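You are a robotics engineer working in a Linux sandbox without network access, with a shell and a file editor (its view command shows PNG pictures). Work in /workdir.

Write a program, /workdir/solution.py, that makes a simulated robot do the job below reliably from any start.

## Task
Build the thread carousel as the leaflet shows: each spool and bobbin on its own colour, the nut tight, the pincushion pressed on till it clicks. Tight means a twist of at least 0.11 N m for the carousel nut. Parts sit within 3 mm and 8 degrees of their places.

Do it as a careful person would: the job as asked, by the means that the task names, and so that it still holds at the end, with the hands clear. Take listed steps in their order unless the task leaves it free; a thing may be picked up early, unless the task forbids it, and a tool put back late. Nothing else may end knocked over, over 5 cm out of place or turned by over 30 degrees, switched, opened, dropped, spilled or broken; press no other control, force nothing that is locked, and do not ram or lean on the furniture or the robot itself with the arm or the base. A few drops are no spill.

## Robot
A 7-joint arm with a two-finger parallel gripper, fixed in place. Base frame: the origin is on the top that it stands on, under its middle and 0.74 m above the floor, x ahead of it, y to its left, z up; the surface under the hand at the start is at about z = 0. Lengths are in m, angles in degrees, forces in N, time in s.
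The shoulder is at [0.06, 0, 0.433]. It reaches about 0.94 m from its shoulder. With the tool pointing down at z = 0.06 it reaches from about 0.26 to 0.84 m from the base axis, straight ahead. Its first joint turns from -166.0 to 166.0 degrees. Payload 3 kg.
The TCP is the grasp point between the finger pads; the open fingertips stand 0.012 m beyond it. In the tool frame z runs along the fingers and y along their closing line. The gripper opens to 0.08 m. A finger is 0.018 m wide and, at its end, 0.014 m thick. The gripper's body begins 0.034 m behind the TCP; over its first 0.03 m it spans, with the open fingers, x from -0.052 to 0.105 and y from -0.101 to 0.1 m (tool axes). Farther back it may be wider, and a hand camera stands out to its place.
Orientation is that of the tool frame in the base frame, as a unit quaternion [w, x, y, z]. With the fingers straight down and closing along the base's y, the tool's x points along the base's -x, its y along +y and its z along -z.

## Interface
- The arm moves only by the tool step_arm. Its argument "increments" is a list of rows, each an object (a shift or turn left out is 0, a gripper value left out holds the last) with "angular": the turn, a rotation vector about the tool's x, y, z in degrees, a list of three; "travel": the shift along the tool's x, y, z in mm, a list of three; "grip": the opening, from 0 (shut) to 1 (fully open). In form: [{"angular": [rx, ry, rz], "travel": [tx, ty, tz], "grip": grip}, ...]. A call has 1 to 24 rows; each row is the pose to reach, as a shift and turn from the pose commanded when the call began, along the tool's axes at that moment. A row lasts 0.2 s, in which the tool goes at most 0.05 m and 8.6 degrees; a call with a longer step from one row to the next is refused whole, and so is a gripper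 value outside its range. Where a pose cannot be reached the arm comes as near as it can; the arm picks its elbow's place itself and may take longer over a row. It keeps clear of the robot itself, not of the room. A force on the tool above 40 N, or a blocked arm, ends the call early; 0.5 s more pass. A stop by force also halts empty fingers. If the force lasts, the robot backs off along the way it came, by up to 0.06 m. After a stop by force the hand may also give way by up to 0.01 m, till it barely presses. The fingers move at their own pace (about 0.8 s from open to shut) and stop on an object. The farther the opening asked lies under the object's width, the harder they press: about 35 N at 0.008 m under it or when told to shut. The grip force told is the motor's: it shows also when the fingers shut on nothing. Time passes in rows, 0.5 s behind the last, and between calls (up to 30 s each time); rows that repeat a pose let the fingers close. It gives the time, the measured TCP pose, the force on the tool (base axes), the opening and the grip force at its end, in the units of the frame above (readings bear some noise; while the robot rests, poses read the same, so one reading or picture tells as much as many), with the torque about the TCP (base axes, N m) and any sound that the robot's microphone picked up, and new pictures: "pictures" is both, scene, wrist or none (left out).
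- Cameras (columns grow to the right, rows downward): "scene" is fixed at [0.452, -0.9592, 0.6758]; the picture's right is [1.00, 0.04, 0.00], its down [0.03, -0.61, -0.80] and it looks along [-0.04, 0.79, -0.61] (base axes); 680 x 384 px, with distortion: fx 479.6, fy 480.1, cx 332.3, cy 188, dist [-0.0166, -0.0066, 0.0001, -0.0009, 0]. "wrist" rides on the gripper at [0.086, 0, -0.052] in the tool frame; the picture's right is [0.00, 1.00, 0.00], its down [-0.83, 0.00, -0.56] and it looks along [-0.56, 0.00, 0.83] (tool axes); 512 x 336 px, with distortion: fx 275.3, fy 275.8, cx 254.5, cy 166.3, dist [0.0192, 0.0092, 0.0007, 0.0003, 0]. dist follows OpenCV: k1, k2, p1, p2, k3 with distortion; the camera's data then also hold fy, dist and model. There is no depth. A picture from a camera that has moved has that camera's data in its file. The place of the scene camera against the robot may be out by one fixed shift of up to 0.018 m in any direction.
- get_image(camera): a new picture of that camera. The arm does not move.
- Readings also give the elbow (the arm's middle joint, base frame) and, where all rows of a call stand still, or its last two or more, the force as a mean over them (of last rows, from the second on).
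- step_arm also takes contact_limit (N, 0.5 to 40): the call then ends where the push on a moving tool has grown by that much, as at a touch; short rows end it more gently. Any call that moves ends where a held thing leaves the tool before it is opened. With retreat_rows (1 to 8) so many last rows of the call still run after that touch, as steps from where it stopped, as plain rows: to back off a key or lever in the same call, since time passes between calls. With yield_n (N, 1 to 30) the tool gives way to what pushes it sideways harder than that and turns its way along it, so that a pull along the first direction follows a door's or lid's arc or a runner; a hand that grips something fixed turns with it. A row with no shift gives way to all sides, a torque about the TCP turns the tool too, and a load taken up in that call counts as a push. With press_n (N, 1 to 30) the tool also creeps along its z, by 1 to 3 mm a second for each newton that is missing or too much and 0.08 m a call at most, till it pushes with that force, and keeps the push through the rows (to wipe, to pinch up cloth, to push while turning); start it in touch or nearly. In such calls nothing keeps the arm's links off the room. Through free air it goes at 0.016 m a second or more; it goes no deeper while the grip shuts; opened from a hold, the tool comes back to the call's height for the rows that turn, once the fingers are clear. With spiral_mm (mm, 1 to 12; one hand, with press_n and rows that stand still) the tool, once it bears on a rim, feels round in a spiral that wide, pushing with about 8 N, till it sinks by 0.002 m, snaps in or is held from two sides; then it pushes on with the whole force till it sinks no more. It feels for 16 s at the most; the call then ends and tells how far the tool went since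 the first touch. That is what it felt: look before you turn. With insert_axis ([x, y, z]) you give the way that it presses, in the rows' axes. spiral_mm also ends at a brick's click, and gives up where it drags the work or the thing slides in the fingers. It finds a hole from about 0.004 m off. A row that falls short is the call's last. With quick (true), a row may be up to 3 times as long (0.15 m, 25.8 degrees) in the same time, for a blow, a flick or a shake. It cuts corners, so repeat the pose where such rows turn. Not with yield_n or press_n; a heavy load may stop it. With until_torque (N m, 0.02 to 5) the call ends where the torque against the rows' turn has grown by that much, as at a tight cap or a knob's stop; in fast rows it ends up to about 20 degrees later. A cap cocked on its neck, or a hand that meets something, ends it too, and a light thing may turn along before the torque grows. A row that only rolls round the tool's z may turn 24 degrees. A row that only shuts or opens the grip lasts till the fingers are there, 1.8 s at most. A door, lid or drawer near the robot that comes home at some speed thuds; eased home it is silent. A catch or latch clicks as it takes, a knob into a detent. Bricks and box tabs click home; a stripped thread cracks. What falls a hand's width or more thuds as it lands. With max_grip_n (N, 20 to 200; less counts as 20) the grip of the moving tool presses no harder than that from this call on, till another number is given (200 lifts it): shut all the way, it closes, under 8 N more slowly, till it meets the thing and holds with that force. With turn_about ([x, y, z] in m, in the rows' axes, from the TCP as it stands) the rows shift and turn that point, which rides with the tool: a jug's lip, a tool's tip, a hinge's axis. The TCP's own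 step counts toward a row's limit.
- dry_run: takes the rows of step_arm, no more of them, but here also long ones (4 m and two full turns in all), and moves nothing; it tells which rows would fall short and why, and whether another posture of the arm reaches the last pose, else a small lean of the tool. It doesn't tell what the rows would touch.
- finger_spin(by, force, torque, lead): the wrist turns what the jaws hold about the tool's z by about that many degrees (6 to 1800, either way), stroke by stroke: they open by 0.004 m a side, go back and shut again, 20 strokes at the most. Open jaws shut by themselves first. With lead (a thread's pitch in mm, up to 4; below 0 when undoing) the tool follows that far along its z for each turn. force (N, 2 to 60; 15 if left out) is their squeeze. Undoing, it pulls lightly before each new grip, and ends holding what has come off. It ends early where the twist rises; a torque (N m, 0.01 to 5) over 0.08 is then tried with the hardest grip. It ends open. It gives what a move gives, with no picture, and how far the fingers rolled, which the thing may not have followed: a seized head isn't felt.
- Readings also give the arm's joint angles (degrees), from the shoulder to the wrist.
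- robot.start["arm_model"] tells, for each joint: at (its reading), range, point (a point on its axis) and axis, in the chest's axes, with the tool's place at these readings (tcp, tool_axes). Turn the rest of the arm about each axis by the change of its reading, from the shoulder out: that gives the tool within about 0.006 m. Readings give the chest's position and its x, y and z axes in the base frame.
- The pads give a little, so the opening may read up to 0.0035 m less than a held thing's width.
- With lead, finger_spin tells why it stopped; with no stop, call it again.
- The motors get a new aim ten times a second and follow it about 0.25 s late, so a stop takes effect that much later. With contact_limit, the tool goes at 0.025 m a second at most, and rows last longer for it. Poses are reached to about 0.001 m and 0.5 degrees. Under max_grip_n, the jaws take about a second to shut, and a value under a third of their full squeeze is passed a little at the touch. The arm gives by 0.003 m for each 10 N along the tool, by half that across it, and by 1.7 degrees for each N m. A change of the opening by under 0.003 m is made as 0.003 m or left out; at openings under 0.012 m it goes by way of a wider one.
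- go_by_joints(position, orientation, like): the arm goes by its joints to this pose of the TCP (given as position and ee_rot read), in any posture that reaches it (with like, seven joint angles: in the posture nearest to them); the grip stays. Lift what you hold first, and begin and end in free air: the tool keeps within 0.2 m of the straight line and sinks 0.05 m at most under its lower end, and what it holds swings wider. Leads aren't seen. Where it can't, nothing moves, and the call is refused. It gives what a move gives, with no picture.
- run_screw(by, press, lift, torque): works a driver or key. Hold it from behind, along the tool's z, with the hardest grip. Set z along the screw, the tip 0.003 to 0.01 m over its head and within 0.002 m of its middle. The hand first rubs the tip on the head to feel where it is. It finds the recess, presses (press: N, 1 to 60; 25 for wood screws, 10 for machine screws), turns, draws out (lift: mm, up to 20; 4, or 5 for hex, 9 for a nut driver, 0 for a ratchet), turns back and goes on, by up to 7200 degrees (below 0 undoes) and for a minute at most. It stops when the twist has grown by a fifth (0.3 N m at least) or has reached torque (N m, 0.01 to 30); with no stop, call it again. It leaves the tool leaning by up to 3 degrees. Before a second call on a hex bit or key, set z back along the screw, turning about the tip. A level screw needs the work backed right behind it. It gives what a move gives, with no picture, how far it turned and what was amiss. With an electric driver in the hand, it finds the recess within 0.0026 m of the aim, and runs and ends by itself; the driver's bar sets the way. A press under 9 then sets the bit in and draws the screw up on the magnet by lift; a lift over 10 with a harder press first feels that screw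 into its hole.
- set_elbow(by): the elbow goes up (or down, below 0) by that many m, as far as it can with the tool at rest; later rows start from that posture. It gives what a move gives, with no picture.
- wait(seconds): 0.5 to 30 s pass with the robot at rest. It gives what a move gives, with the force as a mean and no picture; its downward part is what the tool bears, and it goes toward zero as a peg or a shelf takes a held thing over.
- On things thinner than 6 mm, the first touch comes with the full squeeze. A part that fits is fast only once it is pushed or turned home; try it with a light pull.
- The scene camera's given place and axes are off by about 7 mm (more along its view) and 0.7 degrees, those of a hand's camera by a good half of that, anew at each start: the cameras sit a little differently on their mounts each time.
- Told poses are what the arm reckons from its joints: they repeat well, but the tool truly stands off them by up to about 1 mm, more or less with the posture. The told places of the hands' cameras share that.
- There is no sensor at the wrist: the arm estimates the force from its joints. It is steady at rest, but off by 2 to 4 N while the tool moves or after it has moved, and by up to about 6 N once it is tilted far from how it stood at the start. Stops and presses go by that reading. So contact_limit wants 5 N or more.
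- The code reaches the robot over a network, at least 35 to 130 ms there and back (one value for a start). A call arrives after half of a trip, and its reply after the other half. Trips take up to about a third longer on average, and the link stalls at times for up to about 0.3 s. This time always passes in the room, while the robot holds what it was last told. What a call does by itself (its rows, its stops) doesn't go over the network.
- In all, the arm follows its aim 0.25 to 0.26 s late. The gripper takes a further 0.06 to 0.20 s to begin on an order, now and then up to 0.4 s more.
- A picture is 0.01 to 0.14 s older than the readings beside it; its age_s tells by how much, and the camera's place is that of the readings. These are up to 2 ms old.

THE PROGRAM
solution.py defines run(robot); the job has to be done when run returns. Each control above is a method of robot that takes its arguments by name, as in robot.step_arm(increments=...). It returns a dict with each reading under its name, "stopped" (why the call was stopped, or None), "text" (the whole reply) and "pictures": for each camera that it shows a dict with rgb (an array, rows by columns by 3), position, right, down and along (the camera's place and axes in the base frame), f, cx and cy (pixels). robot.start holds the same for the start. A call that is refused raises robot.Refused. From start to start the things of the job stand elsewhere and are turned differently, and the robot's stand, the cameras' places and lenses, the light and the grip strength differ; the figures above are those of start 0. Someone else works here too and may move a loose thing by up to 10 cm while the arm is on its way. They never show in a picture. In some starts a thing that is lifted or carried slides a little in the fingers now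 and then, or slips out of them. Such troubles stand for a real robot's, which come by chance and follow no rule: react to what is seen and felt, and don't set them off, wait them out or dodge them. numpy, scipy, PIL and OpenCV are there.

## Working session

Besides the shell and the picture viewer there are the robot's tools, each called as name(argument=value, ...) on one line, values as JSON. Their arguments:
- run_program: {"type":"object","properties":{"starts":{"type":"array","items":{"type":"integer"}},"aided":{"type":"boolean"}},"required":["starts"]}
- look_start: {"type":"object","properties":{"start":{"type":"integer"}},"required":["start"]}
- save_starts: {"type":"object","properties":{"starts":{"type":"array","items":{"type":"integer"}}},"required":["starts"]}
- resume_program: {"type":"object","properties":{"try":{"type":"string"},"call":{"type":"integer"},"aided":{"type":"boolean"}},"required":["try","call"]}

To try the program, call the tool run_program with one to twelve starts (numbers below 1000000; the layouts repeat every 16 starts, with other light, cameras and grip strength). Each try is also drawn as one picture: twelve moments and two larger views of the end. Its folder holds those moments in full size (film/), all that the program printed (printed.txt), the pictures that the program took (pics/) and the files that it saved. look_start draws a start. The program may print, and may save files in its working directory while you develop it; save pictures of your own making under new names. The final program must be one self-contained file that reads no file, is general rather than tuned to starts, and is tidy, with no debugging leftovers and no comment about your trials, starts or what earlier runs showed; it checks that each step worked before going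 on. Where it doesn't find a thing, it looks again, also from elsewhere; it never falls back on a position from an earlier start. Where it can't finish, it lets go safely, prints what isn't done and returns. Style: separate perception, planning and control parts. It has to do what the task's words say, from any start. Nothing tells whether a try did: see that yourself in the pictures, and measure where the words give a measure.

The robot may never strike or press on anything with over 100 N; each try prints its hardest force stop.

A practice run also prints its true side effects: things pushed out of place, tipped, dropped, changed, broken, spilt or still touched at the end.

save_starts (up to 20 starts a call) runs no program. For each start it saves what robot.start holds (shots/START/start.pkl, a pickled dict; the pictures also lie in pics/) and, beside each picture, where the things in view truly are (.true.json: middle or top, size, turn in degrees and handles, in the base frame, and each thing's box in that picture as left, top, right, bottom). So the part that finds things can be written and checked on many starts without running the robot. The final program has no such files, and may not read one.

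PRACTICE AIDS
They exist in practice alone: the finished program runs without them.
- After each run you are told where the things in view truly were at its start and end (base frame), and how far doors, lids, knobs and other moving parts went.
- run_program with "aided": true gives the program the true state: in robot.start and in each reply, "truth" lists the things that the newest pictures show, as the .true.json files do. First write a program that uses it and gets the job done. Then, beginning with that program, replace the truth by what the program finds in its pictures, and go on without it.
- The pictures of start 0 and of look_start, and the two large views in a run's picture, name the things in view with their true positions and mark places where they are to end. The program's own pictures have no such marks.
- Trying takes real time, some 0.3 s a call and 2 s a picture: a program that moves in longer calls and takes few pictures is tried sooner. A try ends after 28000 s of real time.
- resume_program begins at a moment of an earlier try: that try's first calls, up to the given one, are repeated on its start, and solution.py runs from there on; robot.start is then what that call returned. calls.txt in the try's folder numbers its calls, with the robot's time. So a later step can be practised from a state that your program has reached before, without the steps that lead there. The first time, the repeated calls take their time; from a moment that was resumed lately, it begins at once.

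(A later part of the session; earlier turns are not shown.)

```bash
cd /workdir; cat src/40_kin.py src/45_world.py
```

```text
# =============================================================================
# Planning: the arm's joints
# =============================================================================

def cross(a, b):
    return a[..., [1, 2, 0]] * b[..., [2, 0, 1]] - a[..., [2, 0, 1]] * b[..., [1, 2, 0]]


class Kinematics:
    """Forward and inverse kinematics of many postures at once, angles in radians."""

    STIFFNESS = np.array([0.3, 0.05, 1.0, 0.05, 0.4, 0.1, 0.03])
    LIMIT_MARGIN = np.radians([8, 5, 8, 4, 8, 5, 8])

    def __init__(self, start):
        model = start["arm_model"]
        chest = Pose(np.array(start["chest position"]), np.array(start["chest axes"]).T)
        self.zero = np.radians(model["at"])
        self.low, self.high = np.radians(model["range"]).T + np.outer([1, -1], self.LIMIT_MARGIN)
        self.points = chest.world(model["point"])
        self.axes = unit(model["axis"]) @ chest.R.T
        self.tool = chest @ Pose(np.array(model["tcp"]), np.array(model["tool_axes"]).T)
        self.spin = np.array([np.cross(np.eye(3), axis) for axis in self.axes])

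    def forward(self, q):
        """Joint points, joint axes, tool positions and tool axes for each row of q."""
        q = np.atleast_2d(q) - self.zero
        sin, cos = np.sin(q)[..., None, None], np.cos(q)[..., None, None]
        turns = np.eye(3) + sin * self.spin + (1 - cos) * (self.spin @ self.spin)
        R, t = np.tile(np.eye(3), (len(q), 1, 1)), np.zeros((len(q), 3))
        points, axes = np.empty((2, len(q), 7, 3))
        for j in range(7):
            points[:, j], axes[:, j] = R @ self.points[j] + t, R @ self.axes[j]
            R = R @ turns[:, j]
            t = points[:, j] - R @ self.points[j]
        return points, axes, R @ self.tool.p + t, R @ self.tool.R

    def converge(self, q, p, R, liked=None, steps=30):
        """Moves postures q to the tool poses; with liked, the spare freedom leans to that posture."""
        q = np.array(q)
        give = 1 / self.STIFFNESS if liked is not None else np.ones(7)
        for step in range(steps + 1):
            points, axes, at, frame = self.forward(q)
            miss = np.hstack([p - at, 0.3 * Rotation.from_matrix(
                R @ frame.transpose(0, 2, 1)).as_rotvec()])
            size = np.linalg.norm(miss, axis=1)
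            if step == steps or (liked is None and size.max() < 2e-4):
                break
            J = np.concatenate([cross(axes, at[:, None] - points), 0.3 * axes], 2).transpose(0, 2, 1)
            drift = np.zeros_like(q)
            if liked is not None and step < steps - 6:
                tight = np.maximum(self.low + 0.3 - q, 0) - np.maximum(q - self.high + 0.3, 0)
                drift = 0.3 * (liked - q) + 1.0 * tight * give
                drift /= np.maximum(1, np.abs(drift).max(1, keepdims=True) / 0.3)
            free = (J * (give * np.where((q <= self.low) | (q >= self.high), 0.02, 1))[:, None])
            damping = (1e-4 + 0.1 * size ** 2)[:, None, None] * np.eye(6)
            pull = np.linalg.solve(free @ J.transpose(0, 2, 1) + damping,
                                   miss[..., None] - J @ drift[..., None])
            change = drift + (free.transpose(0, 2, 1) @ pull)[..., 0]
            change /= np.maximum(1, np.abs(change).max(1, keepdims=True) / 0.5)
            q = np.clip(q + change, self.low, self.high)
        return q, size < 1e-3

    def solve(self, poses):
        """An elbow-up posture for each pose and its cost, which is infinite where none exists."""
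        p, R = np.array([t.p for t in poses]), np.array([t.R for t in poses])
        wrist = p - 0.2 * R[:, :, 2] - self.points[0]
        bearing = np.arctan2(wrist[:, 1], wrist[:, 0])
        roll = bearing - np.arctan2(-R[:, 0, 1], R[:, 1, 1])
        middle = (self.low[6] + self.high[6]) / 2
        liked = np.tile(np.radians([0.0, 30, 0, 115, 0, 35, 0]), (len(poses), 1))
        liked[:, 0] = bearing
        liked[:, 6] = (roll - middle + np.pi) % (2 * np.pi) - np.pi + middle
        q, reached = self.converge(liked, p, R, liked)
        tight = np.maximum(self.low + 0.25 - q, 0) + np.maximum(q - self.high + 0.25, 0)
        stretched = np.maximum(np.radians(45) - q[:, 3], 0)
        cost = (0.5 * (q - liked) ** 2 @ self.STIFFNESS + 16 * (tight ** 2).sum(1)
                + 5 * stretched ** 2)
        return q, np.where(reached, cost, np.inf)

    def follow(self, q, poses):
        """The postures along a path of tool poses, or None where the arm cannot follow it."""
        postures = []
        for pose in poses:
            found, reached = self.converge(q[None], pose.p[None], pose.R[None], steps=12)
            if not reached[0]:
                return None
            q = found[0]
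            postures.append(q)
        return np.array(postures)

    def links(self, q):
        """Balls (x, y, z, radius) that cover the forearm and the wrist in each posture."""
        points, axes, at, frame = self.forward(q)
        elbow, wrist, along, side = points[:, 3], points[:, 4], axes[:, 4], axes[:, 5]
        balls = [(elbow, 0.09)] + [(wrist - back * along, 0.066) for back in (0.07, 0.14, 0.21, 0.28)]
        balls += [(wrist - back * along + offset * side, 0.05) for back in (0.07, 0.14) for offset in (-0.06, 0.06)]
        balls += [(wrist + offset * side, 0.062) for offset in (-0.06, 0, 0.06)]
        balls += [(at - back * frame[:, :, 2], 0.052) for back in (0.14, 0.18, 0.22, 0.26)]
        return np.stack([np.column_stack([c, np.full(len(c), r)]) for c, r in balls], 1)


# =============================================================================
# Planning: room for the hand
# =============================================================================

class World:
    """What is believed to stand where: the mat, the leaflet and the pose of each part."""

    def __init__(self):
        self.mat = None
        self.leaflet = None
        self.parts = {}
        self.built = []

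    def ground(self, points):
        """The height of what a thing would lie on: the table, the mat, the rack or the carousel."""
        x, y, _ = np.moveaxis(self.mat.local(points), -1, 0)
        heights = [box[5] * ((box[0] <= x) & (x <= box[1]) & (box[2] <= y) & (y <= box[3]))
                   for box in (RACK, MAT)]
        for name in set(DECKS) & set(self.built):
            middle, shape = self.parts[name].p, SHAPES[name]
            over = np.linalg.norm((points - middle)[..., :2], axis=-1) < shape.radius
            heights.append(over * (middle[2] - shape.height / 2 + DECKS[name]))
        return np.max(heights, axis=0)

    def seat(self, name):
        """Where the part belongs on the carousel, and how far the post or peg rises above that."""
        carrier, half = CARRIERS[name], SHAPES[name].height / 2
        shape, pose = SHAPES[carrier], self.parts[carrier]
        if carrier != "foot":
            return pose @ Pose(shape.pegs[name.split()[0]] + half * UP), shape.peg_length
        rise = SHAPES["nut"].height - KNOB_TOP if name == "pincushion" else shape.height - STACK[name]
        return pose @ Pose((STACK[name] + half - shape.height / 2) * UP), rise

    def put(self, name, pose):
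        """Records a part's pose; whatever is built onto it goes along."""
        if name in self.built:
            change = pose @ self.parts[name].inverse()
            for rider in self.riders(name):
                self.parts[rider] = change @ self.parts[rider]
        self.parts[name] = pose

    def centre_carousel(self, point):
        """Shifts the foot and all that is built onto it till the post runs through the point."""
        foot = self.parts["foot"]
        self.put("foot", foot.moved((point - foot.p) * [1, 1, 0]))

    def riders(self, name):
        return [n for n in self.built if n != name and name in (CARRIERS[n], "foot")]

    def loose(self):
        return [name for name in self.parts if name not in self.built]

    def is_on_carousel(self, name):
        return bool(self.without(name).ground(self.parts[name].p) > RACK[5])

    def lift_off(self, name):
        """How far a part that stands round its post or peg has to rise to come free of it."""
        if CARRIERS[name] not in self.built or name == "foot":
            return 0.0
        seat, rise = self.seat(name)
        x, y, z = seat.local(self.parts[name].p)
        return max(rise - z, 0.0) if np.hypot(x, y) < 0.006 else 0.0

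    def without(self, *names):
        world = copy(self)
        world.parts = {n: pose for n, pose in self.parts.items() if n not in names}
        world.built = [n for n in self.built if n not in names]
        return world

    def ahead(self, name):
        """The world as it will be when this part's turn has come."""
        world = self.without()
        for earlier in ORDER[1:ORDER.index(name)]:
            if earlier not in world.built:
                world.parts[earlier] = world.seat(earlier)[0]
                world.built.append(earlier)
        return world

    def others(self, *names):
        return [(SHAPES[n], pose) for n, pose in self.parts.items() if n not in names]

    def screens(self, *names):
        """Everything that may hide the named parts."""
        return self.others(*names) + [(MAT, self.mat), (RACK, self.mat), (LEAFLET, self.leaflet)]

    def floor(self):
        solids = Solids()
        solids.add_box(Pose(np.zeros(3)), np.array([-3, 3, -3, 3, -1, 0]), 0)
        solids.add_box(self.mat, MAT, 0)
        return solids

    def things(self, *without):
        solids = Solids()
        for box in [RACK, *RACK_PINS]:
            solids.add_box(self.mat, box, 0)
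        solids.add_box(self.mat, WALL, 20 * MM)
        solids.add_box(self.leaflet, LEAFLET, 6 * MM)
        for box in ROBOT_BODY:
            solids.add_box(Pose(np.zeros(3)), box, 2 * MM, robot=True)
        for shape, pose in self.others(*without):
            solids.add_part(shape, pose, 0.5 * MM)
        return solids

    def obstacles(self, *without):
        solids = self.things(*without)
        solids.rows += self.floor().rows
        return solids


class Solids:
    """Boxes and drums, each with the berth that it is to be given."""

    OVERLAP = -0.004

    def __init__(self):
        self.rows = []
        self.table = None

    def add_box(self, pose, box, berth, robot=False):
        low, high = box[::2], box[1::2]
        self.rows.append((pose.world((low + high) / 2), pose.R, (high - low) / 2, False, berth, robot))

    def add_part(self, shape, pose, berth):
        for x, y, radius, low, high in shape.outer:
            half = np.array([radius, 1.0, (high - low) / 2])
            self.rows.append((pose.world([x, y, (low + high) / 2]), pose.R, half, True, berth, False))

    def distance(self, points, index):
        """From points (n, k, 3) to the solids index (n): the gaps (n, k) beyond the berth."""
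        if self.table is None:
            self.table = [np.array(column) for column in zip(*self.rows)]
        centre, R, half, is_drum, berth, _ = (column[index] for column in self.table)
        q = np.abs((points - centre[:, None]) @ R)
        q[is_drum, :, 0] = np.hypot(q[is_drum, :, 0], q[is_drum, :, 1])
        q -= half[:, None]
        outside = np.maximum(q, 0)
        return (np.sqrt(np.einsum("nki,nki->nk", outside, outside))
                + np.minimum(q.max(2), 0) - berth[:, None])

    def point_gaps(self, points):
        index = np.arange(len(self.rows))
        return self.distance(np.tile(points, (len(index), 1, 1)), index).min(0)

    def link_gap(self, balls):
        """The least gap for each posture, given as balls (postures, k, 4)."""
        index = np.array([i for i, row in enumerate(self.rows) if not row[5]])
        flat = balls.reshape(-1, 4)
        gaps = self.distance(np.tile(flat[:, :3], (len(index), 1, 1)), index) - flat[:, 3]
        return gaps.min(0).reshape(balls.shape[:2]).min(1)

    def gap(self, cells, poses, enough=0.012):
        """The least gap between a moving body and the solids for each pose, from OVERLAP to enough."""
        p, R = np.array([t.p for t in poses]), np.array([t.R for t in poses])
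        index = np.arange(len(self.rows))
        near = self.distance(np.tile(p, (len(index), 1, 1)), index) < cells.reach + enough
        solid, pose = np.nonzero(near)
        centres = p[:, None] + cells.centres @ R.transpose(0, 2, 1)
        rough = self.distance(centres[pose], solid) - cells.radii - cells.berths
        pair, cell = np.nonzero(rough < enough)
        least = np.full(len(poses), enough)
        np.minimum.at(least, pose[pair], rough[pair, cell] + 2 * cells.radii[cell])
        worth = rough[pair, cell] < least[pose[pair]]
        worth &= least[pose[pair]] > self.OVERLAP
        solid, pose, cell = solid[pair[worth]], pose[pair[worth]], cell[worth]
        if len(cell):
            points = p[pose][:, None] + cells.points[cell] @ R[pose].transpose(0, 2, 1)
            np.minimum.at(least, pose, self.distance(points, solid).min(1) - cells.berths[cell])
        return np.maximum(least, self.OVERLAP)


class Cells:
    """A moving body as small bunches of points, each bunch with a berth of its own."""

    LATTICE = np.array([[x, y, z] for x in range(4) for y in range(4) for z in range(4)
                        if {x, y, z} & {0, 3}]) / 3

    def __init__(self, bunches):
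        self.points = np.array([points for points, _ in bunches])
        self.berths = np.array([berth for _, berth in bunches])
        self.centres = self.points.mean(1)
        self.radii = np.linalg.norm(self.points - self.centres[:, None], axis=2).max(1)
        self.reach = (np.linalg.norm(self.centres, axis=1) + self.radii + self.berths).max()

    @classmethod
    def of_box(cls, box, size, berth, pose=Pose(np.zeros(3))):
        span = box[1::2] - box[::2]
        count = np.ceil(span / size).astype(int)
        return [(pose.world(box[::2] + (np.array(cell) + cls.LATTICE) * span / count), berth)
                for cell in np.ndindex(*count)]

    @classmethod
    def of_part(cls, shape, pose):
        points = []
        for x, y, radius, low, high in shape.outer:
            rings = [(radius, z) for z in np.linspace(low, high, int((high - low) / 0.006) + 2)]
            rings += [(r, z) for r in np.arange(0.003, radius, 0.006) for z in (low, high)]
            points += [circle((x, y), r, z, int(r / 0.0008) + 6) for r, z in rings]
        bunches, pending = [], [pose.world(np.vstack(points))]
        while pending:
            group = pending.pop()
            if len(group) <= len(cls.LATTICE):
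                bunches.append((np.resize(group, cls.LATTICE.shape), 0.0))
            else:
                pending += np.array_split(group[group[:, np.ptp(group, axis=0).argmax()].argsort()], 2)
        return bunches


HAND_BUNCHES = (Cells.of_box(CAMERA_CASE, 0.02, 3 * MM, CAMERA)
                + [bunch for k, box in enumerate(HAND)
                   for bunch in Cells.of_box(box, 0.021 if k < 3 else 0.028, 3 * MM)])


@lru_cache(maxsize=32)
def hand_bunches(opening):
    return HAND_BUNCHES + [bunch for box in finger_boxes(opening) for bunch in Cells.of_box(box, 0.0145, 1 * MM)]


def hand_cells(opening, hold=None):
    """The hand with its fingers this far apart, and the part that it holds, with room for that to slide."""
    bunches = hand_bunches(round(opening, 4))
    for fall in (0.0, 0.015) if hold else ():
        bunches = bunches + Cells.of_part(hold.shape, hold.pose.moved(-fall * hold.up))
    return Cells(bunches)


def line(start, end, step=0.008, degrees=6.0):
    """Poses along the straight way from start to end, without the start."""
    spin = np.degrees(norm(rotation_vector(start.R.T @ end.R)))
    count = max(1, int(np.ceil(max(norm(end.p - start.p) / step, spin / degrees))))
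    return [start.toward(end, (k + 1) / count) for k in range(count)]


class Router:
    """Finds ways through free air, as postures that the joints pass through in straight lines."""

    BERTH = 0.015

    def __init__(self, kinematics, world):
        self.kinematics, self.world = kinematics, world

    def tool_poses(self, postures):
        _, _, at, frames = self.kinematics.forward(postures)
        return [Pose(p, R) for p, R in zip(at, frames)]

    def gaps(self, postures, cells, solids):
        return np.minimum(solids.gap(cells, self.tool_poses(postures), self.BERTH),
                          solids.link_gap(self.kinematics.links(postures)))

    def is_clear(self, a, b, cells, solids):
        """Near its ends a way may be as tight as the ends themselves."""
        count = int(np.abs(b - a) @ [0.7, 0.7, 0.4, 0.5, 0.25, 0.25, 0.12] / 0.025) + 3
        gaps = self.gaps(np.linspace(a, b, count), cells, solids)
        k = np.arange(count)
        asked = np.minimum(gaps[0] + 0.003 * k, gaps[-1] + 0.003 * k[::-1]) - 0.001
        return bool((gaps >= np.minimum(asked, self.BERTH - 1e-6)).all())

    def way_out(self, pose, posture, cells, solids):
        """The nearest pose with room all round that a straight move reaches, and its posture."""
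        for direction in (UP, unit(UP - pose.axis), -pose.axis):
            poses = [pose.moved(far * direction) for far in np.arange(0, 0.18, 0.01)]
            gaps = solids.gap(cells, poses, self.BERTH)
            free = np.argmax(gaps > self.BERTH - 1e-6)
            if free and gaps[:free].min() > min(gaps[0], 0.003) - 0.001:
                path = self.kinematics.follow(posture, line(pose, poses[free], 0.03))
                if path is not None:
                    return poses[free], path[-1]
        return pose, posture

    def raised(self, posture):
        """Postures above this one, with the hand drawn toward the middle of its reach."""
        pose = self.tool_poses(posture)[0]
        bearing, radius = level(heading(pose.p)), norm(pose.p[:2])
        found = []
        for lift, pull in ((0.05, 0), (0.11, 0), (0.18, 0), (0.06, 0.3), (0.14, 0.5), (0.24, 0.7)):
            goal = pose.moved(lift * UP + pull * (0.5 - radius) * bearing)
            path = self.kinematics.follow(posture, line(pose, goal, 0.06))
            if path is not None:
                found.append(path[-1])
        return found

    def route(self, start, goal, cells, solids):
        """The postures to pass after start, the last being goal; None if no way is found."""
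        if self.is_clear(start, goal, cells, solids):
            return [goal]
        nodes = [start, goal, *self.raised(start), *self.raised(goal)]
        for share in (0.0, 0.5, 1.0):
            between = start + share * (goal - start)
            nodes.append(np.array([between[0], -0.1, 0, 2.2, 0, 0.9, between[6]]))
        nodes = [q for q, gap in zip(nodes, self.gaps(np.array(nodes), cells, solids))
                 if gap > self.BERTH - 1e-6 or q is start or q is goal]
        length = np.array([[0.3 + norm((a - b) * [1, 1, 1, 1, 0.5, 0.5, 0.2]) for a in nodes]
                           for b in nodes])
        tested = set()
        while True:
            cost, before = dijkstra(np.where(np.isinf(length), 0, length), indices=0,
                                    return_predecessors=True)
            if np.isinf(cost[1]):
                return None
            order = [1]
            while order[0] != 0:
                order.insert(0, before[order[0]])
            for i, j in zip(order[:-1], order[1:]):
                if (i, j) not in tested and not self.is_clear(nodes[i], nodes[j], cells, solids):
                    length[i, j] = length[j, i] = np.inf
                    break
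                tested.add((i, j))
            else:
                return [nodes[i] for i in order[1:]]

    def hops(self, start, goal):
        """Splits a move till the tool stays near the straight line in each piece."""
        at = np.array([t.p for t in self.tool_poses(np.linspace(start, goal, 7))])
        if np.linalg.norm(at - np.linspace(at[0], at[-1], 7), axis=1).max() < 0.045:
            return [goal]
        middle = (start + goal) / 2
        return self.hops(start, middle) + self.hops(middle, goal)
```

```bash
cd /workdir; cat src/50_grasp.py src/60_ctrl.py
```

```text
# =============================================================================
# Planning: grasps, seats and places to set things down
# =============================================================================

@dataclass
class Grip:
    """How a kind of part is held, in mm and degrees."""
    width: float        # between the pads
    inset: float        # from the pads' edges to the point of the axis that they pinch
    heights: tuple      # of that point above the underside, the best first
    pitches: tuple      # the range of the hand's pitch in which the part can be put on
    rights_itself: float  # the tilt from which it falls back onto its underside


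GRIPS = {
    "foot": Grip(9.8, 9, (127,), (-30, 45), 3),
    "ring": Grip(29.8, 3, (5, 6.2), (-55, 90), 45),
    "large tier": Grip(25, 7, (51, 55), (-30, 45), 6),
    "small tier": Grip(25, 7, (28, 31), (-30, 45), 10),
    "spool": Grip(28, 7, (22, 30, 36), (-55, 90), 12),
    "bobbin": Grip(20.6, 4, (7, 9, 5), (-55, 90), 38),
    "dish": Grip(56, 4, (7, 9), (-55, 70), 40),
    "nut": Grip(30, 6, (13, 16, 10), (-2, 2), 20),
    "pincushion": Grip(50, 9, (24.5,), (-12, 12), 15),
}


def grip_of(name):
    return GRIPS.get(name) or GRIPS[name.split()[-1]]


@dataclass
class Hold:
    """A part between the fingers: its pose, and the way up when it was taken, in the tool frame."""
    name: str
    pose: Pose
    up: np.ndarray = None

    @classmethod
    def squared(cls, name, pose):
        """Closing fingers centre the part and turn its axis along their closing line or across it."""
        axis = pose.axis * ([0, 1, 0] if abs(pose.axis[1]) > 0.7 else [1, 0, 1])
        R = swing(pose.axis, axis) @ pose.R
        if SHAPES[name].reversible and axis @ [0.25, 0, -1] < 0:
            R = R * [1, -1, -1]
        return cls(name, Pose(pose.p * [1, 0, 1], R))

    @property
    def shape(self):
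        return SHAPES[self.name]

    @property
    def by_ends(self):
        return bool(abs(self.pose.axis[1]) > 0.7)

    @property
    def width(self):
        return self.shape.height if self.by_ends else grip_of(self.name).width * MM

    @property
    def girth(self):
        """What the open fingers have to pass."""
        return self.width if self.by_ends or self.shape.radius > 0.03 else 2 * self.shape.radius

    @property
    def pitch(self):
        """The hand's pitch when it holds the part upright."""
        return float(np.degrees(np.arctan2(self.pose.axis[0], -self.pose.axis[2])))

    @property
    def kind(self):
        """Equal for holds that differ too little to matter."""
        return self.by_ends, round(self.pitch / 3), *np.rint(self.pose.p / (0.7 * MM))


@dataclass
class Station:
    """A short straight errand: the tool goes from entry to pose, opens or shuts, and comes back."""
    pose: Pose
    back: np.ndarray
    hold: Hold
    opening: float
    cost: float
    posture: np.ndarray = None

    @property
    def entry(self):
        return self.pose.moved(self.back)


def pad_spots(grip, pitches, tilted):
    """Yields the points of the pads that may pinch a part, in the tool frame, with their costs.

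    A pinch lies toward the corner that is lowest at one of the hand's pitches. A flat part may also be
    taken near the pads' sides, and a tilted one by their very ends.
    """
    sides = {-1: 0.8, 1: 0.8} if grip.inset < 5 else {}
    sides.update({round(np.clip(pitch / 25, -1, 1), 1): 0.0 for pitch in pitches})
    insets = {2.8: 1.2, grip.inset: 0.0} if tilted and grip.inset > 3 else {grip.inset: 0.0}
    for side, inset in product(sides, insets):
        yield np.array([(inset - 9) * side, 0, 12 - inset]) * MM, sides[side] + insets[inset]


def pinches(name, part, rolls, skews):
    """Yields (tool pose, hold, cost) for pinching the part as it lies, askew by an angle in skews."""
    shape, grip = SHAPES[name], grip_of(name)
    bearing = turn(UP, heading(part.axis))
    for pitch, roll in product((0, -10, 10, -20, 20, -28, 28, -36, 36, 45, 55, 65), rolls):
        for R in YAWS @ (bearing @ tool_axes(0, pitch, roll)):
            lean = np.degrees(np.arcsin(min(abs(part.axis @ R[:, 1]), 1)))
            skew = min(lean, 90 - lean) if shape.radius < 0.02 else lean
            if not skews[0] <= skew + abs(roll) / 2 < skews[1]:
                continue
            held = Hold.squared(name, Pose(np.zeros(3), R.T @ part.R))
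            heights = [shape.height / 2 / MM] if held.by_ends else grip.heights
            for pinch, cost in pad_spots(grip, (pitch, held.pitch), abs(part.axis[2]) < 0.95):
                cost += (skew / 12) ** 2 + (roll / 15) ** 2
                for rank, height in enumerate(heights):
                    at = pinch + (shape.height / 2 - height * MM) * held.pose.axis
                    yield Pose(part.p - R @ at, R), Hold(name, Pose(at, held.pose.R)), cost + 0.3 * rank


class Planner:
    """Chooses how to take a part and how to put it on its seat or on a free spot."""

    ROOMY = 0.008
    HOVER = 0.025
    BATCH = 150
    BLOCKS = np.vstack([corners(box) for box in HAND] + [CAMERA.world(corners(CAMERA_CASE))])
    SIGHT = np.outer(np.linspace(0.4, 1, 7), CAMERA.p)

    def __init__(self, kinematics):
        self.kinematics = kinematics
        self.refused = []
        self.site = None

    def rated(self, errands, touchable, things):
        """The errands within reach and clear, their costs grown by the arm's strain and by tight places."""
        postures, strains = self.kinematics.solve([e.entry for e in errands] + [e.pose for e in errands])
        costs = strains.reshape(2, -1).max(0) + [e.cost for e in errands]
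        sights = np.vstack([e.pose.world(self.SIGHT) for e in errands])
        costs += 1.5 * (things.point_gaps(sights).reshape(len(errands), -1).min(1) < 0.006)
        room, found = np.full(len(errands), self.ROOMY), []
        for opening in {e.opening for e in errands}:
            cells = hand_cells(opening)
            live = np.nonzero((costs < 30) & [e.opening == opening for e in errands])[0]
            for solids, share in ((touchable, 0), (things, 0), (things, 1), (things, 0.35), (things, 0.7)):
                if len(live):
                    poses = [errands[k].pose.moved(share * errands[k].back) for k in live]
                    gaps = solids.gap(cells, poses, self.ROOMY if solids is things else 0.001)
                    if solids is things:
                        room[live] = np.minimum(room[live], gaps)
                    live = live[gaps > 0]
            found += [replace(errands[k], posture=postures[k], cost=costs[k] + 2 * (1 - room[k] / self.ROOMY) ** 2)
                      for k in live]
        return found

    def feasible(self, world, name, errands):
        """Yields the errands that can be done, the cheapest about first."""
        errands = [e for e in errands if e.pose.world(self.BLOCKS)[:, 2].min() > 0.002 and not any(
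            norm(e.pose.p - t.p) < 0.01 and norm(e.pose.R - t.R) < 0.35 for t in self.refused)]
        errands.sort(key=lambda errand: errand.cost)
        touchable, things, solids = world.floor(), world.things(name), world.obstacles(name)
        if name in world.parts:
            touchable.add_part(SHAPES[name], world.parts[name], 0.0)
        ready = []
        while errands:
            ready = sorted(ready + self.rated(errands[:self.BATCH], touchable, things), key=lambda s: s.cost)
            errands = errands[self.BATCH:]
            while ready and (not errands or ready[0].cost < errands[0].cost + 0.3):
                station = ready.pop(0)
                path = self.kinematics.follow(station.posture, line(station.entry, station.pose, 0.03))
                if path is not None and solids.link_gap(self.kinematics.links(path)).min() > 0:
                    yield station

    def picks(self, world, name, price, rough=False):
        """Yields ways of taking the part. price gives the cost of a hold, or None if it is of no use."""
        part, threaded, prices, errands = world.parts[name], world.lift_off(name), {}, []
        rolls, skews = ((0, -9, 9, -18, 18), (6, 32)) if rough else ((0,), (0, 6))
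        for tool, hold, cost in pinches(name, part, rolls, skews):
            if hold.kind not in prices:
                prices[hold.kind] = price(hold)
            if prices[hold.kind] is None:
                continue
            cost += prices[hold.kind]
            rise = unit(UP - tool.R[2, 1] * tool.R[:, 1])
            top = (part.p - tool.p) @ rise + hold.shape.extent(rise @ part.axis)
            backs = [((0.025 + max(0.012, top + 0.006, threaded - 0.01)) * rise, 0)]
            if 0.5 < -rise @ tool.axis < 0.9 and not threaded:
                backs.append((-0.06 * tool.axis, 1))
            for (back, slanted), (play, tight) in product(backs, ((0.013, 0), (0.007, 0.6), (0.021, 0.9))[:2 + rough]):
                opening = min(hold.girth + play, FULL_OPENING)
                errands.append(Station(tool, back, hold, opening, cost + slanted + tight))
        return self.feasible(world, name, errands)

    def seating(self, world, hold):
        """The best way of bringing the held part down its post or peg as far as the hand can go, or None."""
        seat, rise = world.seat(hold.name)
        opening = max(hold.width, min(hold.girth, hold.width + 0.002)) + 0.007
        tools = [seat @ Pose(np.zeros(3), R) @ hold.pose.inverse() for R in YAWS]
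        drops = np.arange(0, max(rise - 0.005, 0.001), 0.002)
        least = 0.0
        if CARRIERS[hold.name] == "foot":
            post = Solids()
            post.add_part(SHAPES["foot"], world.parts["foot"], 0.5 * MM)
            gaps = post.gap(hand_cells(opening), [tools[0].moved(d * seat.axis) for d in drops], 0.002)
            if gaps[-1] < 0.001:
                return None
            least = drops[np.nonzero(np.append(0, gaps) < 0.001)[0][-1]]
        errands = [Station(tool.moved(drop * seat.axis), (rise + self.HOVER - drop) * seat.axis, hold, opening,
                           250 * (drop - least))
                   for drop in (least, least + 0.002, least + 0.005) if drop <= drops[-1] + 1e-6 for tool in tools]
        return next(self.feasible(world.without(hold.name), hold.name, errands), None)

    def transfer(self, world, name, limit=6.0):
        """The best way of taking the part so that it can go straight onto its seat, or None."""
        low, high = grip_of(name).pitches
        best, seatings = None, {}
        for pick in self.picks(world, name, lambda hold: abs(hold.pitch) / 45
                               if not hold.by_ends and low - 1 < hold.pitch < high + 1 else None):
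            if pick.cost >= limit - 0.3:
                break
            if pick.hold.kind not in seatings:
                seatings[pick.hold.kind] = self.seating(world, pick.hold)
            seating = seatings[pick.hold.kind]
            if seating and pick.cost + seating.cost < limit:
                best, limit = pick, pick.cost + seating.cost
        return best

    def landings(self, hold):
        """The hand's pitches for setting the part down, as (cost, pitch, height of the TCP), the best first."""
        rights_itself = grip_of(hold.name).rights_itself
        pitches = np.append(np.arange(-28, 76, 4), np.clip(hold.pitch, -28, 72))
        ups = np.column_stack([np.sin(np.radians(pitches)), 0 * pitches, -np.cos(np.radians(pitches))])
        fingers = np.vstack([corners(box) for box in finger_boxes(hold.width + 0.008)])
        touches, *hand = (berth - (points @ ups.T).min(0) for points, berth in (
            (hold.pose.world(hold.shape.points[::4]), 0), (fingers, 1.2 * MM), (self.BLOCKS, 3.5 * MM)))
        falls = np.maximum(np.max(hand, axis=0) - touches, 0)
        tilts = np.degrees(np.arccos(np.clip(ups @ hold.pose.axis, -1, 1)))
        if hold.shape.reversible:
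            tilts = np.minimum(tilts, 180 - tilts)
        costs = np.where(tilts <= rights_itself, 1.5 * tilts / rights_itself, np.inf)
        if hold.shape.radius < 0.03:
            costs = np.where(np.abs(tilts - 90) < 14, 6 + np.abs(tilts - 90) / 14 + np.abs(pitches) / 30, costs)
        if hold.name in FASTENED:
            costs = np.where(np.isinf(costs), 2 + tilts / 16 + np.abs(pitches) / 90, costs)
        costs = costs + 300 * falls + np.maximum(pitches - 45, 0) / 60
        return [(costs[k], pitches[k], touches[k] + falls[k]) for k in np.argsort(costs)
                if costs[k] < np.inf and falls[k] < 0.006]

    def removal(self, world, name):
        """The best way of taking the part so that it can be set down elsewhere, or None."""
        def price(hold):
            return min((cost + abs(hold.pitch) / 90 for cost, _, _ in self.landings(hold)[:1]), default=None)

        neat = next(self.picks(world, name, price), None)
        if neat and neat.cost < 5:
            return neat
        rough = next(self.picks(world, name, price, rough=True), None)
        return min(filter(None, (neat, rough)), key=lambda station: station.cost, default=None)

    def can_take(self, world, name, limit=3.5):
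        pick = next(self.picks(world, name, lambda hold: 0.0), None)
        return pick is not None and pick.cost < limit

    def blocker(self, world, name):
        """A loose neighbour that has to make way before the part can be taken, or None."""
        near = sorted((norm(world.parts[n].p - world.parts[name].p) - SHAPES[n].radius, n)
                      for n in world.loose() if n != name)
        names = [n for distance, n in near if distance < 0.13][:4]
        for count in range(1, len(names) + 1):
            if self.removal(world.without(*names[:count]), name):
                return names[count - 1]
        return None

    def touches(self, world, name):
        """Yields ways of setting the shut fingers' lowest point just over the part's top."""
        part, ends = world.parts[name], corners(finger_boxes(0.0)[0] * [1, 1, 1, 1, 0, 1])
        ends = np.vstack([ends, ends * [1, -1, 1]])
        top = part.p + (SHAPES[name].extent(part.axis[2]) + 0.002) * UP
        errands = []
        for pitch, roll in product((0, -15, 15, -30, 30, 45), (0, -15, 15, -30, 30)):
            leaning_tool = tool_axes(0, pitch, roll)
            heights = ends @ leaning_tool[2]
            lowest = ends[heights < heights.min() + 0.1 * MM].mean(0)
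            errands += [Station(Pose(top - R @ lowest, R), 0.03 * UP, None, 0.0, (abs(pitch) + abs(roll)) / 30)
                        for R in YAWS @ leaning_tool]
        return self.feasible(world, name, errands)

    def drag(self, world, name):
        """A touch and a level shift that draw the part to where it can be taken, or None."""
        part, shape, others = world.parts[name], SHAPES[name], world.without(name)
        touches, things = list(islice(self.touches(world, name), 40)), others.things()
        shifts = [far * world.mat.R @ level(angle) for far in (0.05, 0.09) for angle in range(0, 360, 30)]
        for shift in sorted(shifts, key=lambda shift: abs(norm((part.p + shift)[:2]) - 0.52)):
            way = [part] + line(part, part.moved(shift))
            heights = resting_height(others, shape, np.array([t.p for t in way]), np.array([t.R for t in way]))
            gaps = things.gap(Cells(Cells.of_part(shape, Pose(np.zeros(3)))), way)
            if np.ptp(heights[1:]) > 1 * MM or gaps.min() < min(gaps[0], 0.002) - 1 * MM:
                continue
            touch = next((touch for touch in touches if self.can_slide(others, touch, shift)), None)
            later = world.without()
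            later.parts[name] = way[-1]
            if touch and self.can_take(later, name, 6):
                return touch, shift
        return None

    def can_slide(self, world, station, shift):
        way, solids = line(station.pose, station.pose.moved(shift), 0.01), world.obstacles()
        path = self.kinematics.follow(station.posture, way)
        return (path is not None and solids.gap(hand_cells(0.0), way).min() > 0
                and solids.link_gap(self.kinematics.links(path)).min() > 0)

    def mat_points(self, world, edge):
        x, y = np.meshgrid(*(np.arange(MAT[k] + edge, MAT[k + 1] - edge, 0.01) for k in (0, 2)))
        return world.mat.world(np.column_stack([x.ravel(), y.ravel(), np.full(x.size, MAT[5])]))

    def choose_site(self, world):
        """Settles where on the mat the foot is to stand. Returns the parts that lie in the way there."""
        radius = SHAPES["foot"].radius
        points = self.mat_points(world, radius)
        names = [name for name in world.parts if name != "foot"]
        gaps = np.array([np.linalg.norm((points - world.parts[name].p)[:, :2], axis=1) - radius
                         - max(SHAPES[name].radius, SHAPES[name].height / 2) for name in names])
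        efforts = np.array([10 if SHAPES[name].pegs else 1 for name in names])
        costs = (efforts @ (gaps < 0.012) + ((np.hypot(*points.T[:2]) - 0.5) / 0.12) ** 2
                 + (np.maximum(world.mat.local(points)[:, 1], 0) / 0.03) ** 2
                 + 100 * (world.things(*world.parts).point_gaps(points + 0.008 * UP) < radius + 0.008))
        self.site = points[costs.argmin()]
        return [name for name, gap in zip(names, gaps[:, costs.argmin()]) if gap < 0.012]

    def spots(self, world, name):
        """Free level places on the mat, clear of the carousel to be, with their costs, the best first."""
        if name == "foot":
            return [(self.site, 0.0)]
        shape, things = SHAPES[name], world.things(name)
        points = self.mat_points(world, shape.radius + (0.004 if shape.radius > 0.03 else 0.015))
        room = np.min([things.point_gaps(points + z * UP) for z in (0.005, 0.03)], axis=0) - shape.radius
        site = world.parts["foot"].p if "foot" in world.built else self.site
        costs = ((np.maximum(0.05 - room, 0) / 0.025) ** 2 + ((np.hypot(*points.T[:2]) - 0.54) / 0.15) ** 2
                 + (np.maximum(0.19 - np.linalg.norm((points - site)[:, :2], axis=1), 0) / 0.03) ** 2
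                 + (np.maximum(world.mat.local(points)[:, 1] - 0.05, 0) / 0.06) ** 2)
        chosen = []
        for k in np.argsort(costs):
            if len(chosen) < 10 and room[k] > 0.006 and all(norm(points[k] - p) > 0.035 for p, _ in chosen):
                chosen.append((points[k], costs[k]))
        return chosen

    def set_downs(self, world, hold):
        """Ways of setting the held part down where it can be taken again, the best first."""
        world, found = world.without(hold.name), []
        back = (0.025 + min(hold.shape.height, 0.03)) * UP
        landings = self.landings(hold)
        for spot, spot_cost in self.spots(world, hold.name):
            if found and spot_cost + landings[0][0] > min(station.cost for station in found):
                break
            errands = [Station(Pose(spot + height * UP - R @ hold.pose.p * [1, 1, 0], R), back, hold,
                               hold.girth + 0.008, cost + spot_cost)
                       for cost, pitch, height in landings[:4] for R in YAWS @ tool_axes(0, pitch)]
            station = next(self.feasible(world, hold.name, errands), None)
            if station and "foot" in world.built:
                later = world.ahead(hold.name)
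                later.parts[hold.name] = Pose(spot + hold.shape.height / 2 * UP)
                station.cost += 0 if self.can_take(later, hold.name) else 8
            found += filter(None, [station])
        return sorted(found, key=lambda station: station.cost)

# =============================================================================
# Control
# =============================================================================

class Trouble(Exception):
    """A step did not go as planned; the caller may look again and retry."""


class NoWay(Trouble):
    """A move was not begun, as the arm cannot make it."""


class Bump(Trouble):
    """The arm was stopped on a way that was thought to be free."""


class Moved(Trouble):
    """The carousel has to be found anew."""


class Arm:
    """Moves the tool, keeping track of the pose that the robot was last told."""

    SHORT = "out of reach, approached as far as the arm can"

    def __init__(self, robot):
        self.robot = robot
        self.reading = robot.start
        self.told = self.pose
        self.clicked = False

    @property
    def pose(self):
        w, x, y, z = self.reading["ee_rot"]
        return Pose(np.array(self.reading["position"]), Rotation.from_quat([x, y, z, w]).as_matrix())

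    @property
    def posture(self):
        return np.radians(self.reading["joint angles"])

    @property
    def opening(self):
        return self.reading["opening"]

    @property
    def force(self):
        return np.array(self.reading.get("mean force") or self.reading["ft_force"])

    def note(self, reading, told=None):
        """Takes in a reply; after a stop the robot aims at about where it stands."""
        self.reading = reading
        arrived = told is not None and not reading["stopped"] and self.SHORT not in reading
        self.told = told if arrived else self.pose
        self.clicked |= any(sound in (reading.get("heard") or "") for sound in ("snap", "click"))
        return arrived

    def rows(self, poses):
        steps = [self.told.inverse() @ pose for pose in poses]
        return [{"travel": (step.p / MM).tolist(),
                 "angular": np.degrees(rotation_vector(step.R)).tolist()} for step in steps]

    def call(self, control, **arguments):
        try:
            return getattr(self.robot, control)(**arguments)
        except self.robot.Refused as refusal:
            raise NoWay(f"{control} was refused: {refusal}") from None

    def can_follow(self, poses):
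        return not self.call("dry_run", increments=self.rows(poses)).get("would fall short")

    def follow(self, poses, opening=None, pictures="none", **options):
        """Runs one row for each pose. Returns whether the last one was reached without a stop."""
        for first in range(0, len(poses), 20):
            part = poses[first:first + 20]
            rows = self.rows(part)
            if opening is not None:
                rows[0]["grip"] = float(np.clip(opening / FULL_OPENING, 0, 1))
            shown = pictures if first + 20 >= len(poses) else "none"
            if not self.note(self.call("step_arm", increments=rows, pictures=shown, **options), part[-1]):
                return False
        return True

    def move(self, pose, step=0.02, **options):
        """Goes straight to the pose, at most step in a row, and eases into it."""
        path = line(self.told, pose, step)
        before = path[-2] if len(path) > 1 else self.told
        return self.follow(path[:-1] + [before.toward(pose, 0.75), pose, pose], **options)

    def rest(self, rows=1, **options):
        return self.follow([self.told] * rows, **options)

    def set_opening(self, opening, **options):
        self.rest(2, opening=opening, **options)

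    def spin(self, angle, lead_mm, torque=0.3):
        """Screws what stands between the fingers on or off. Returns whether the twist rose to the torque."""
        self.note(self.call("finger_spin", by=angle, force=15, torque=torque, lead=lead_mm))
        stopped = self.reading["stopped"] or ""
        if "nothing" in stopped:
            raise Trouble("there is nothing between the fingers to turn")
        return "rose to the torque" in stopped

    def go_by_joints(self, pose, posture):
        x, y, z, w = Rotation.from_matrix(pose.R).as_quat().tolist()
        reading = self.call("go_by_joints", position=pose.p.tolist(), orientation=[w, x, y, z],
                            like=np.degrees(posture).tolist())
        return self.note(reading, pose)
```

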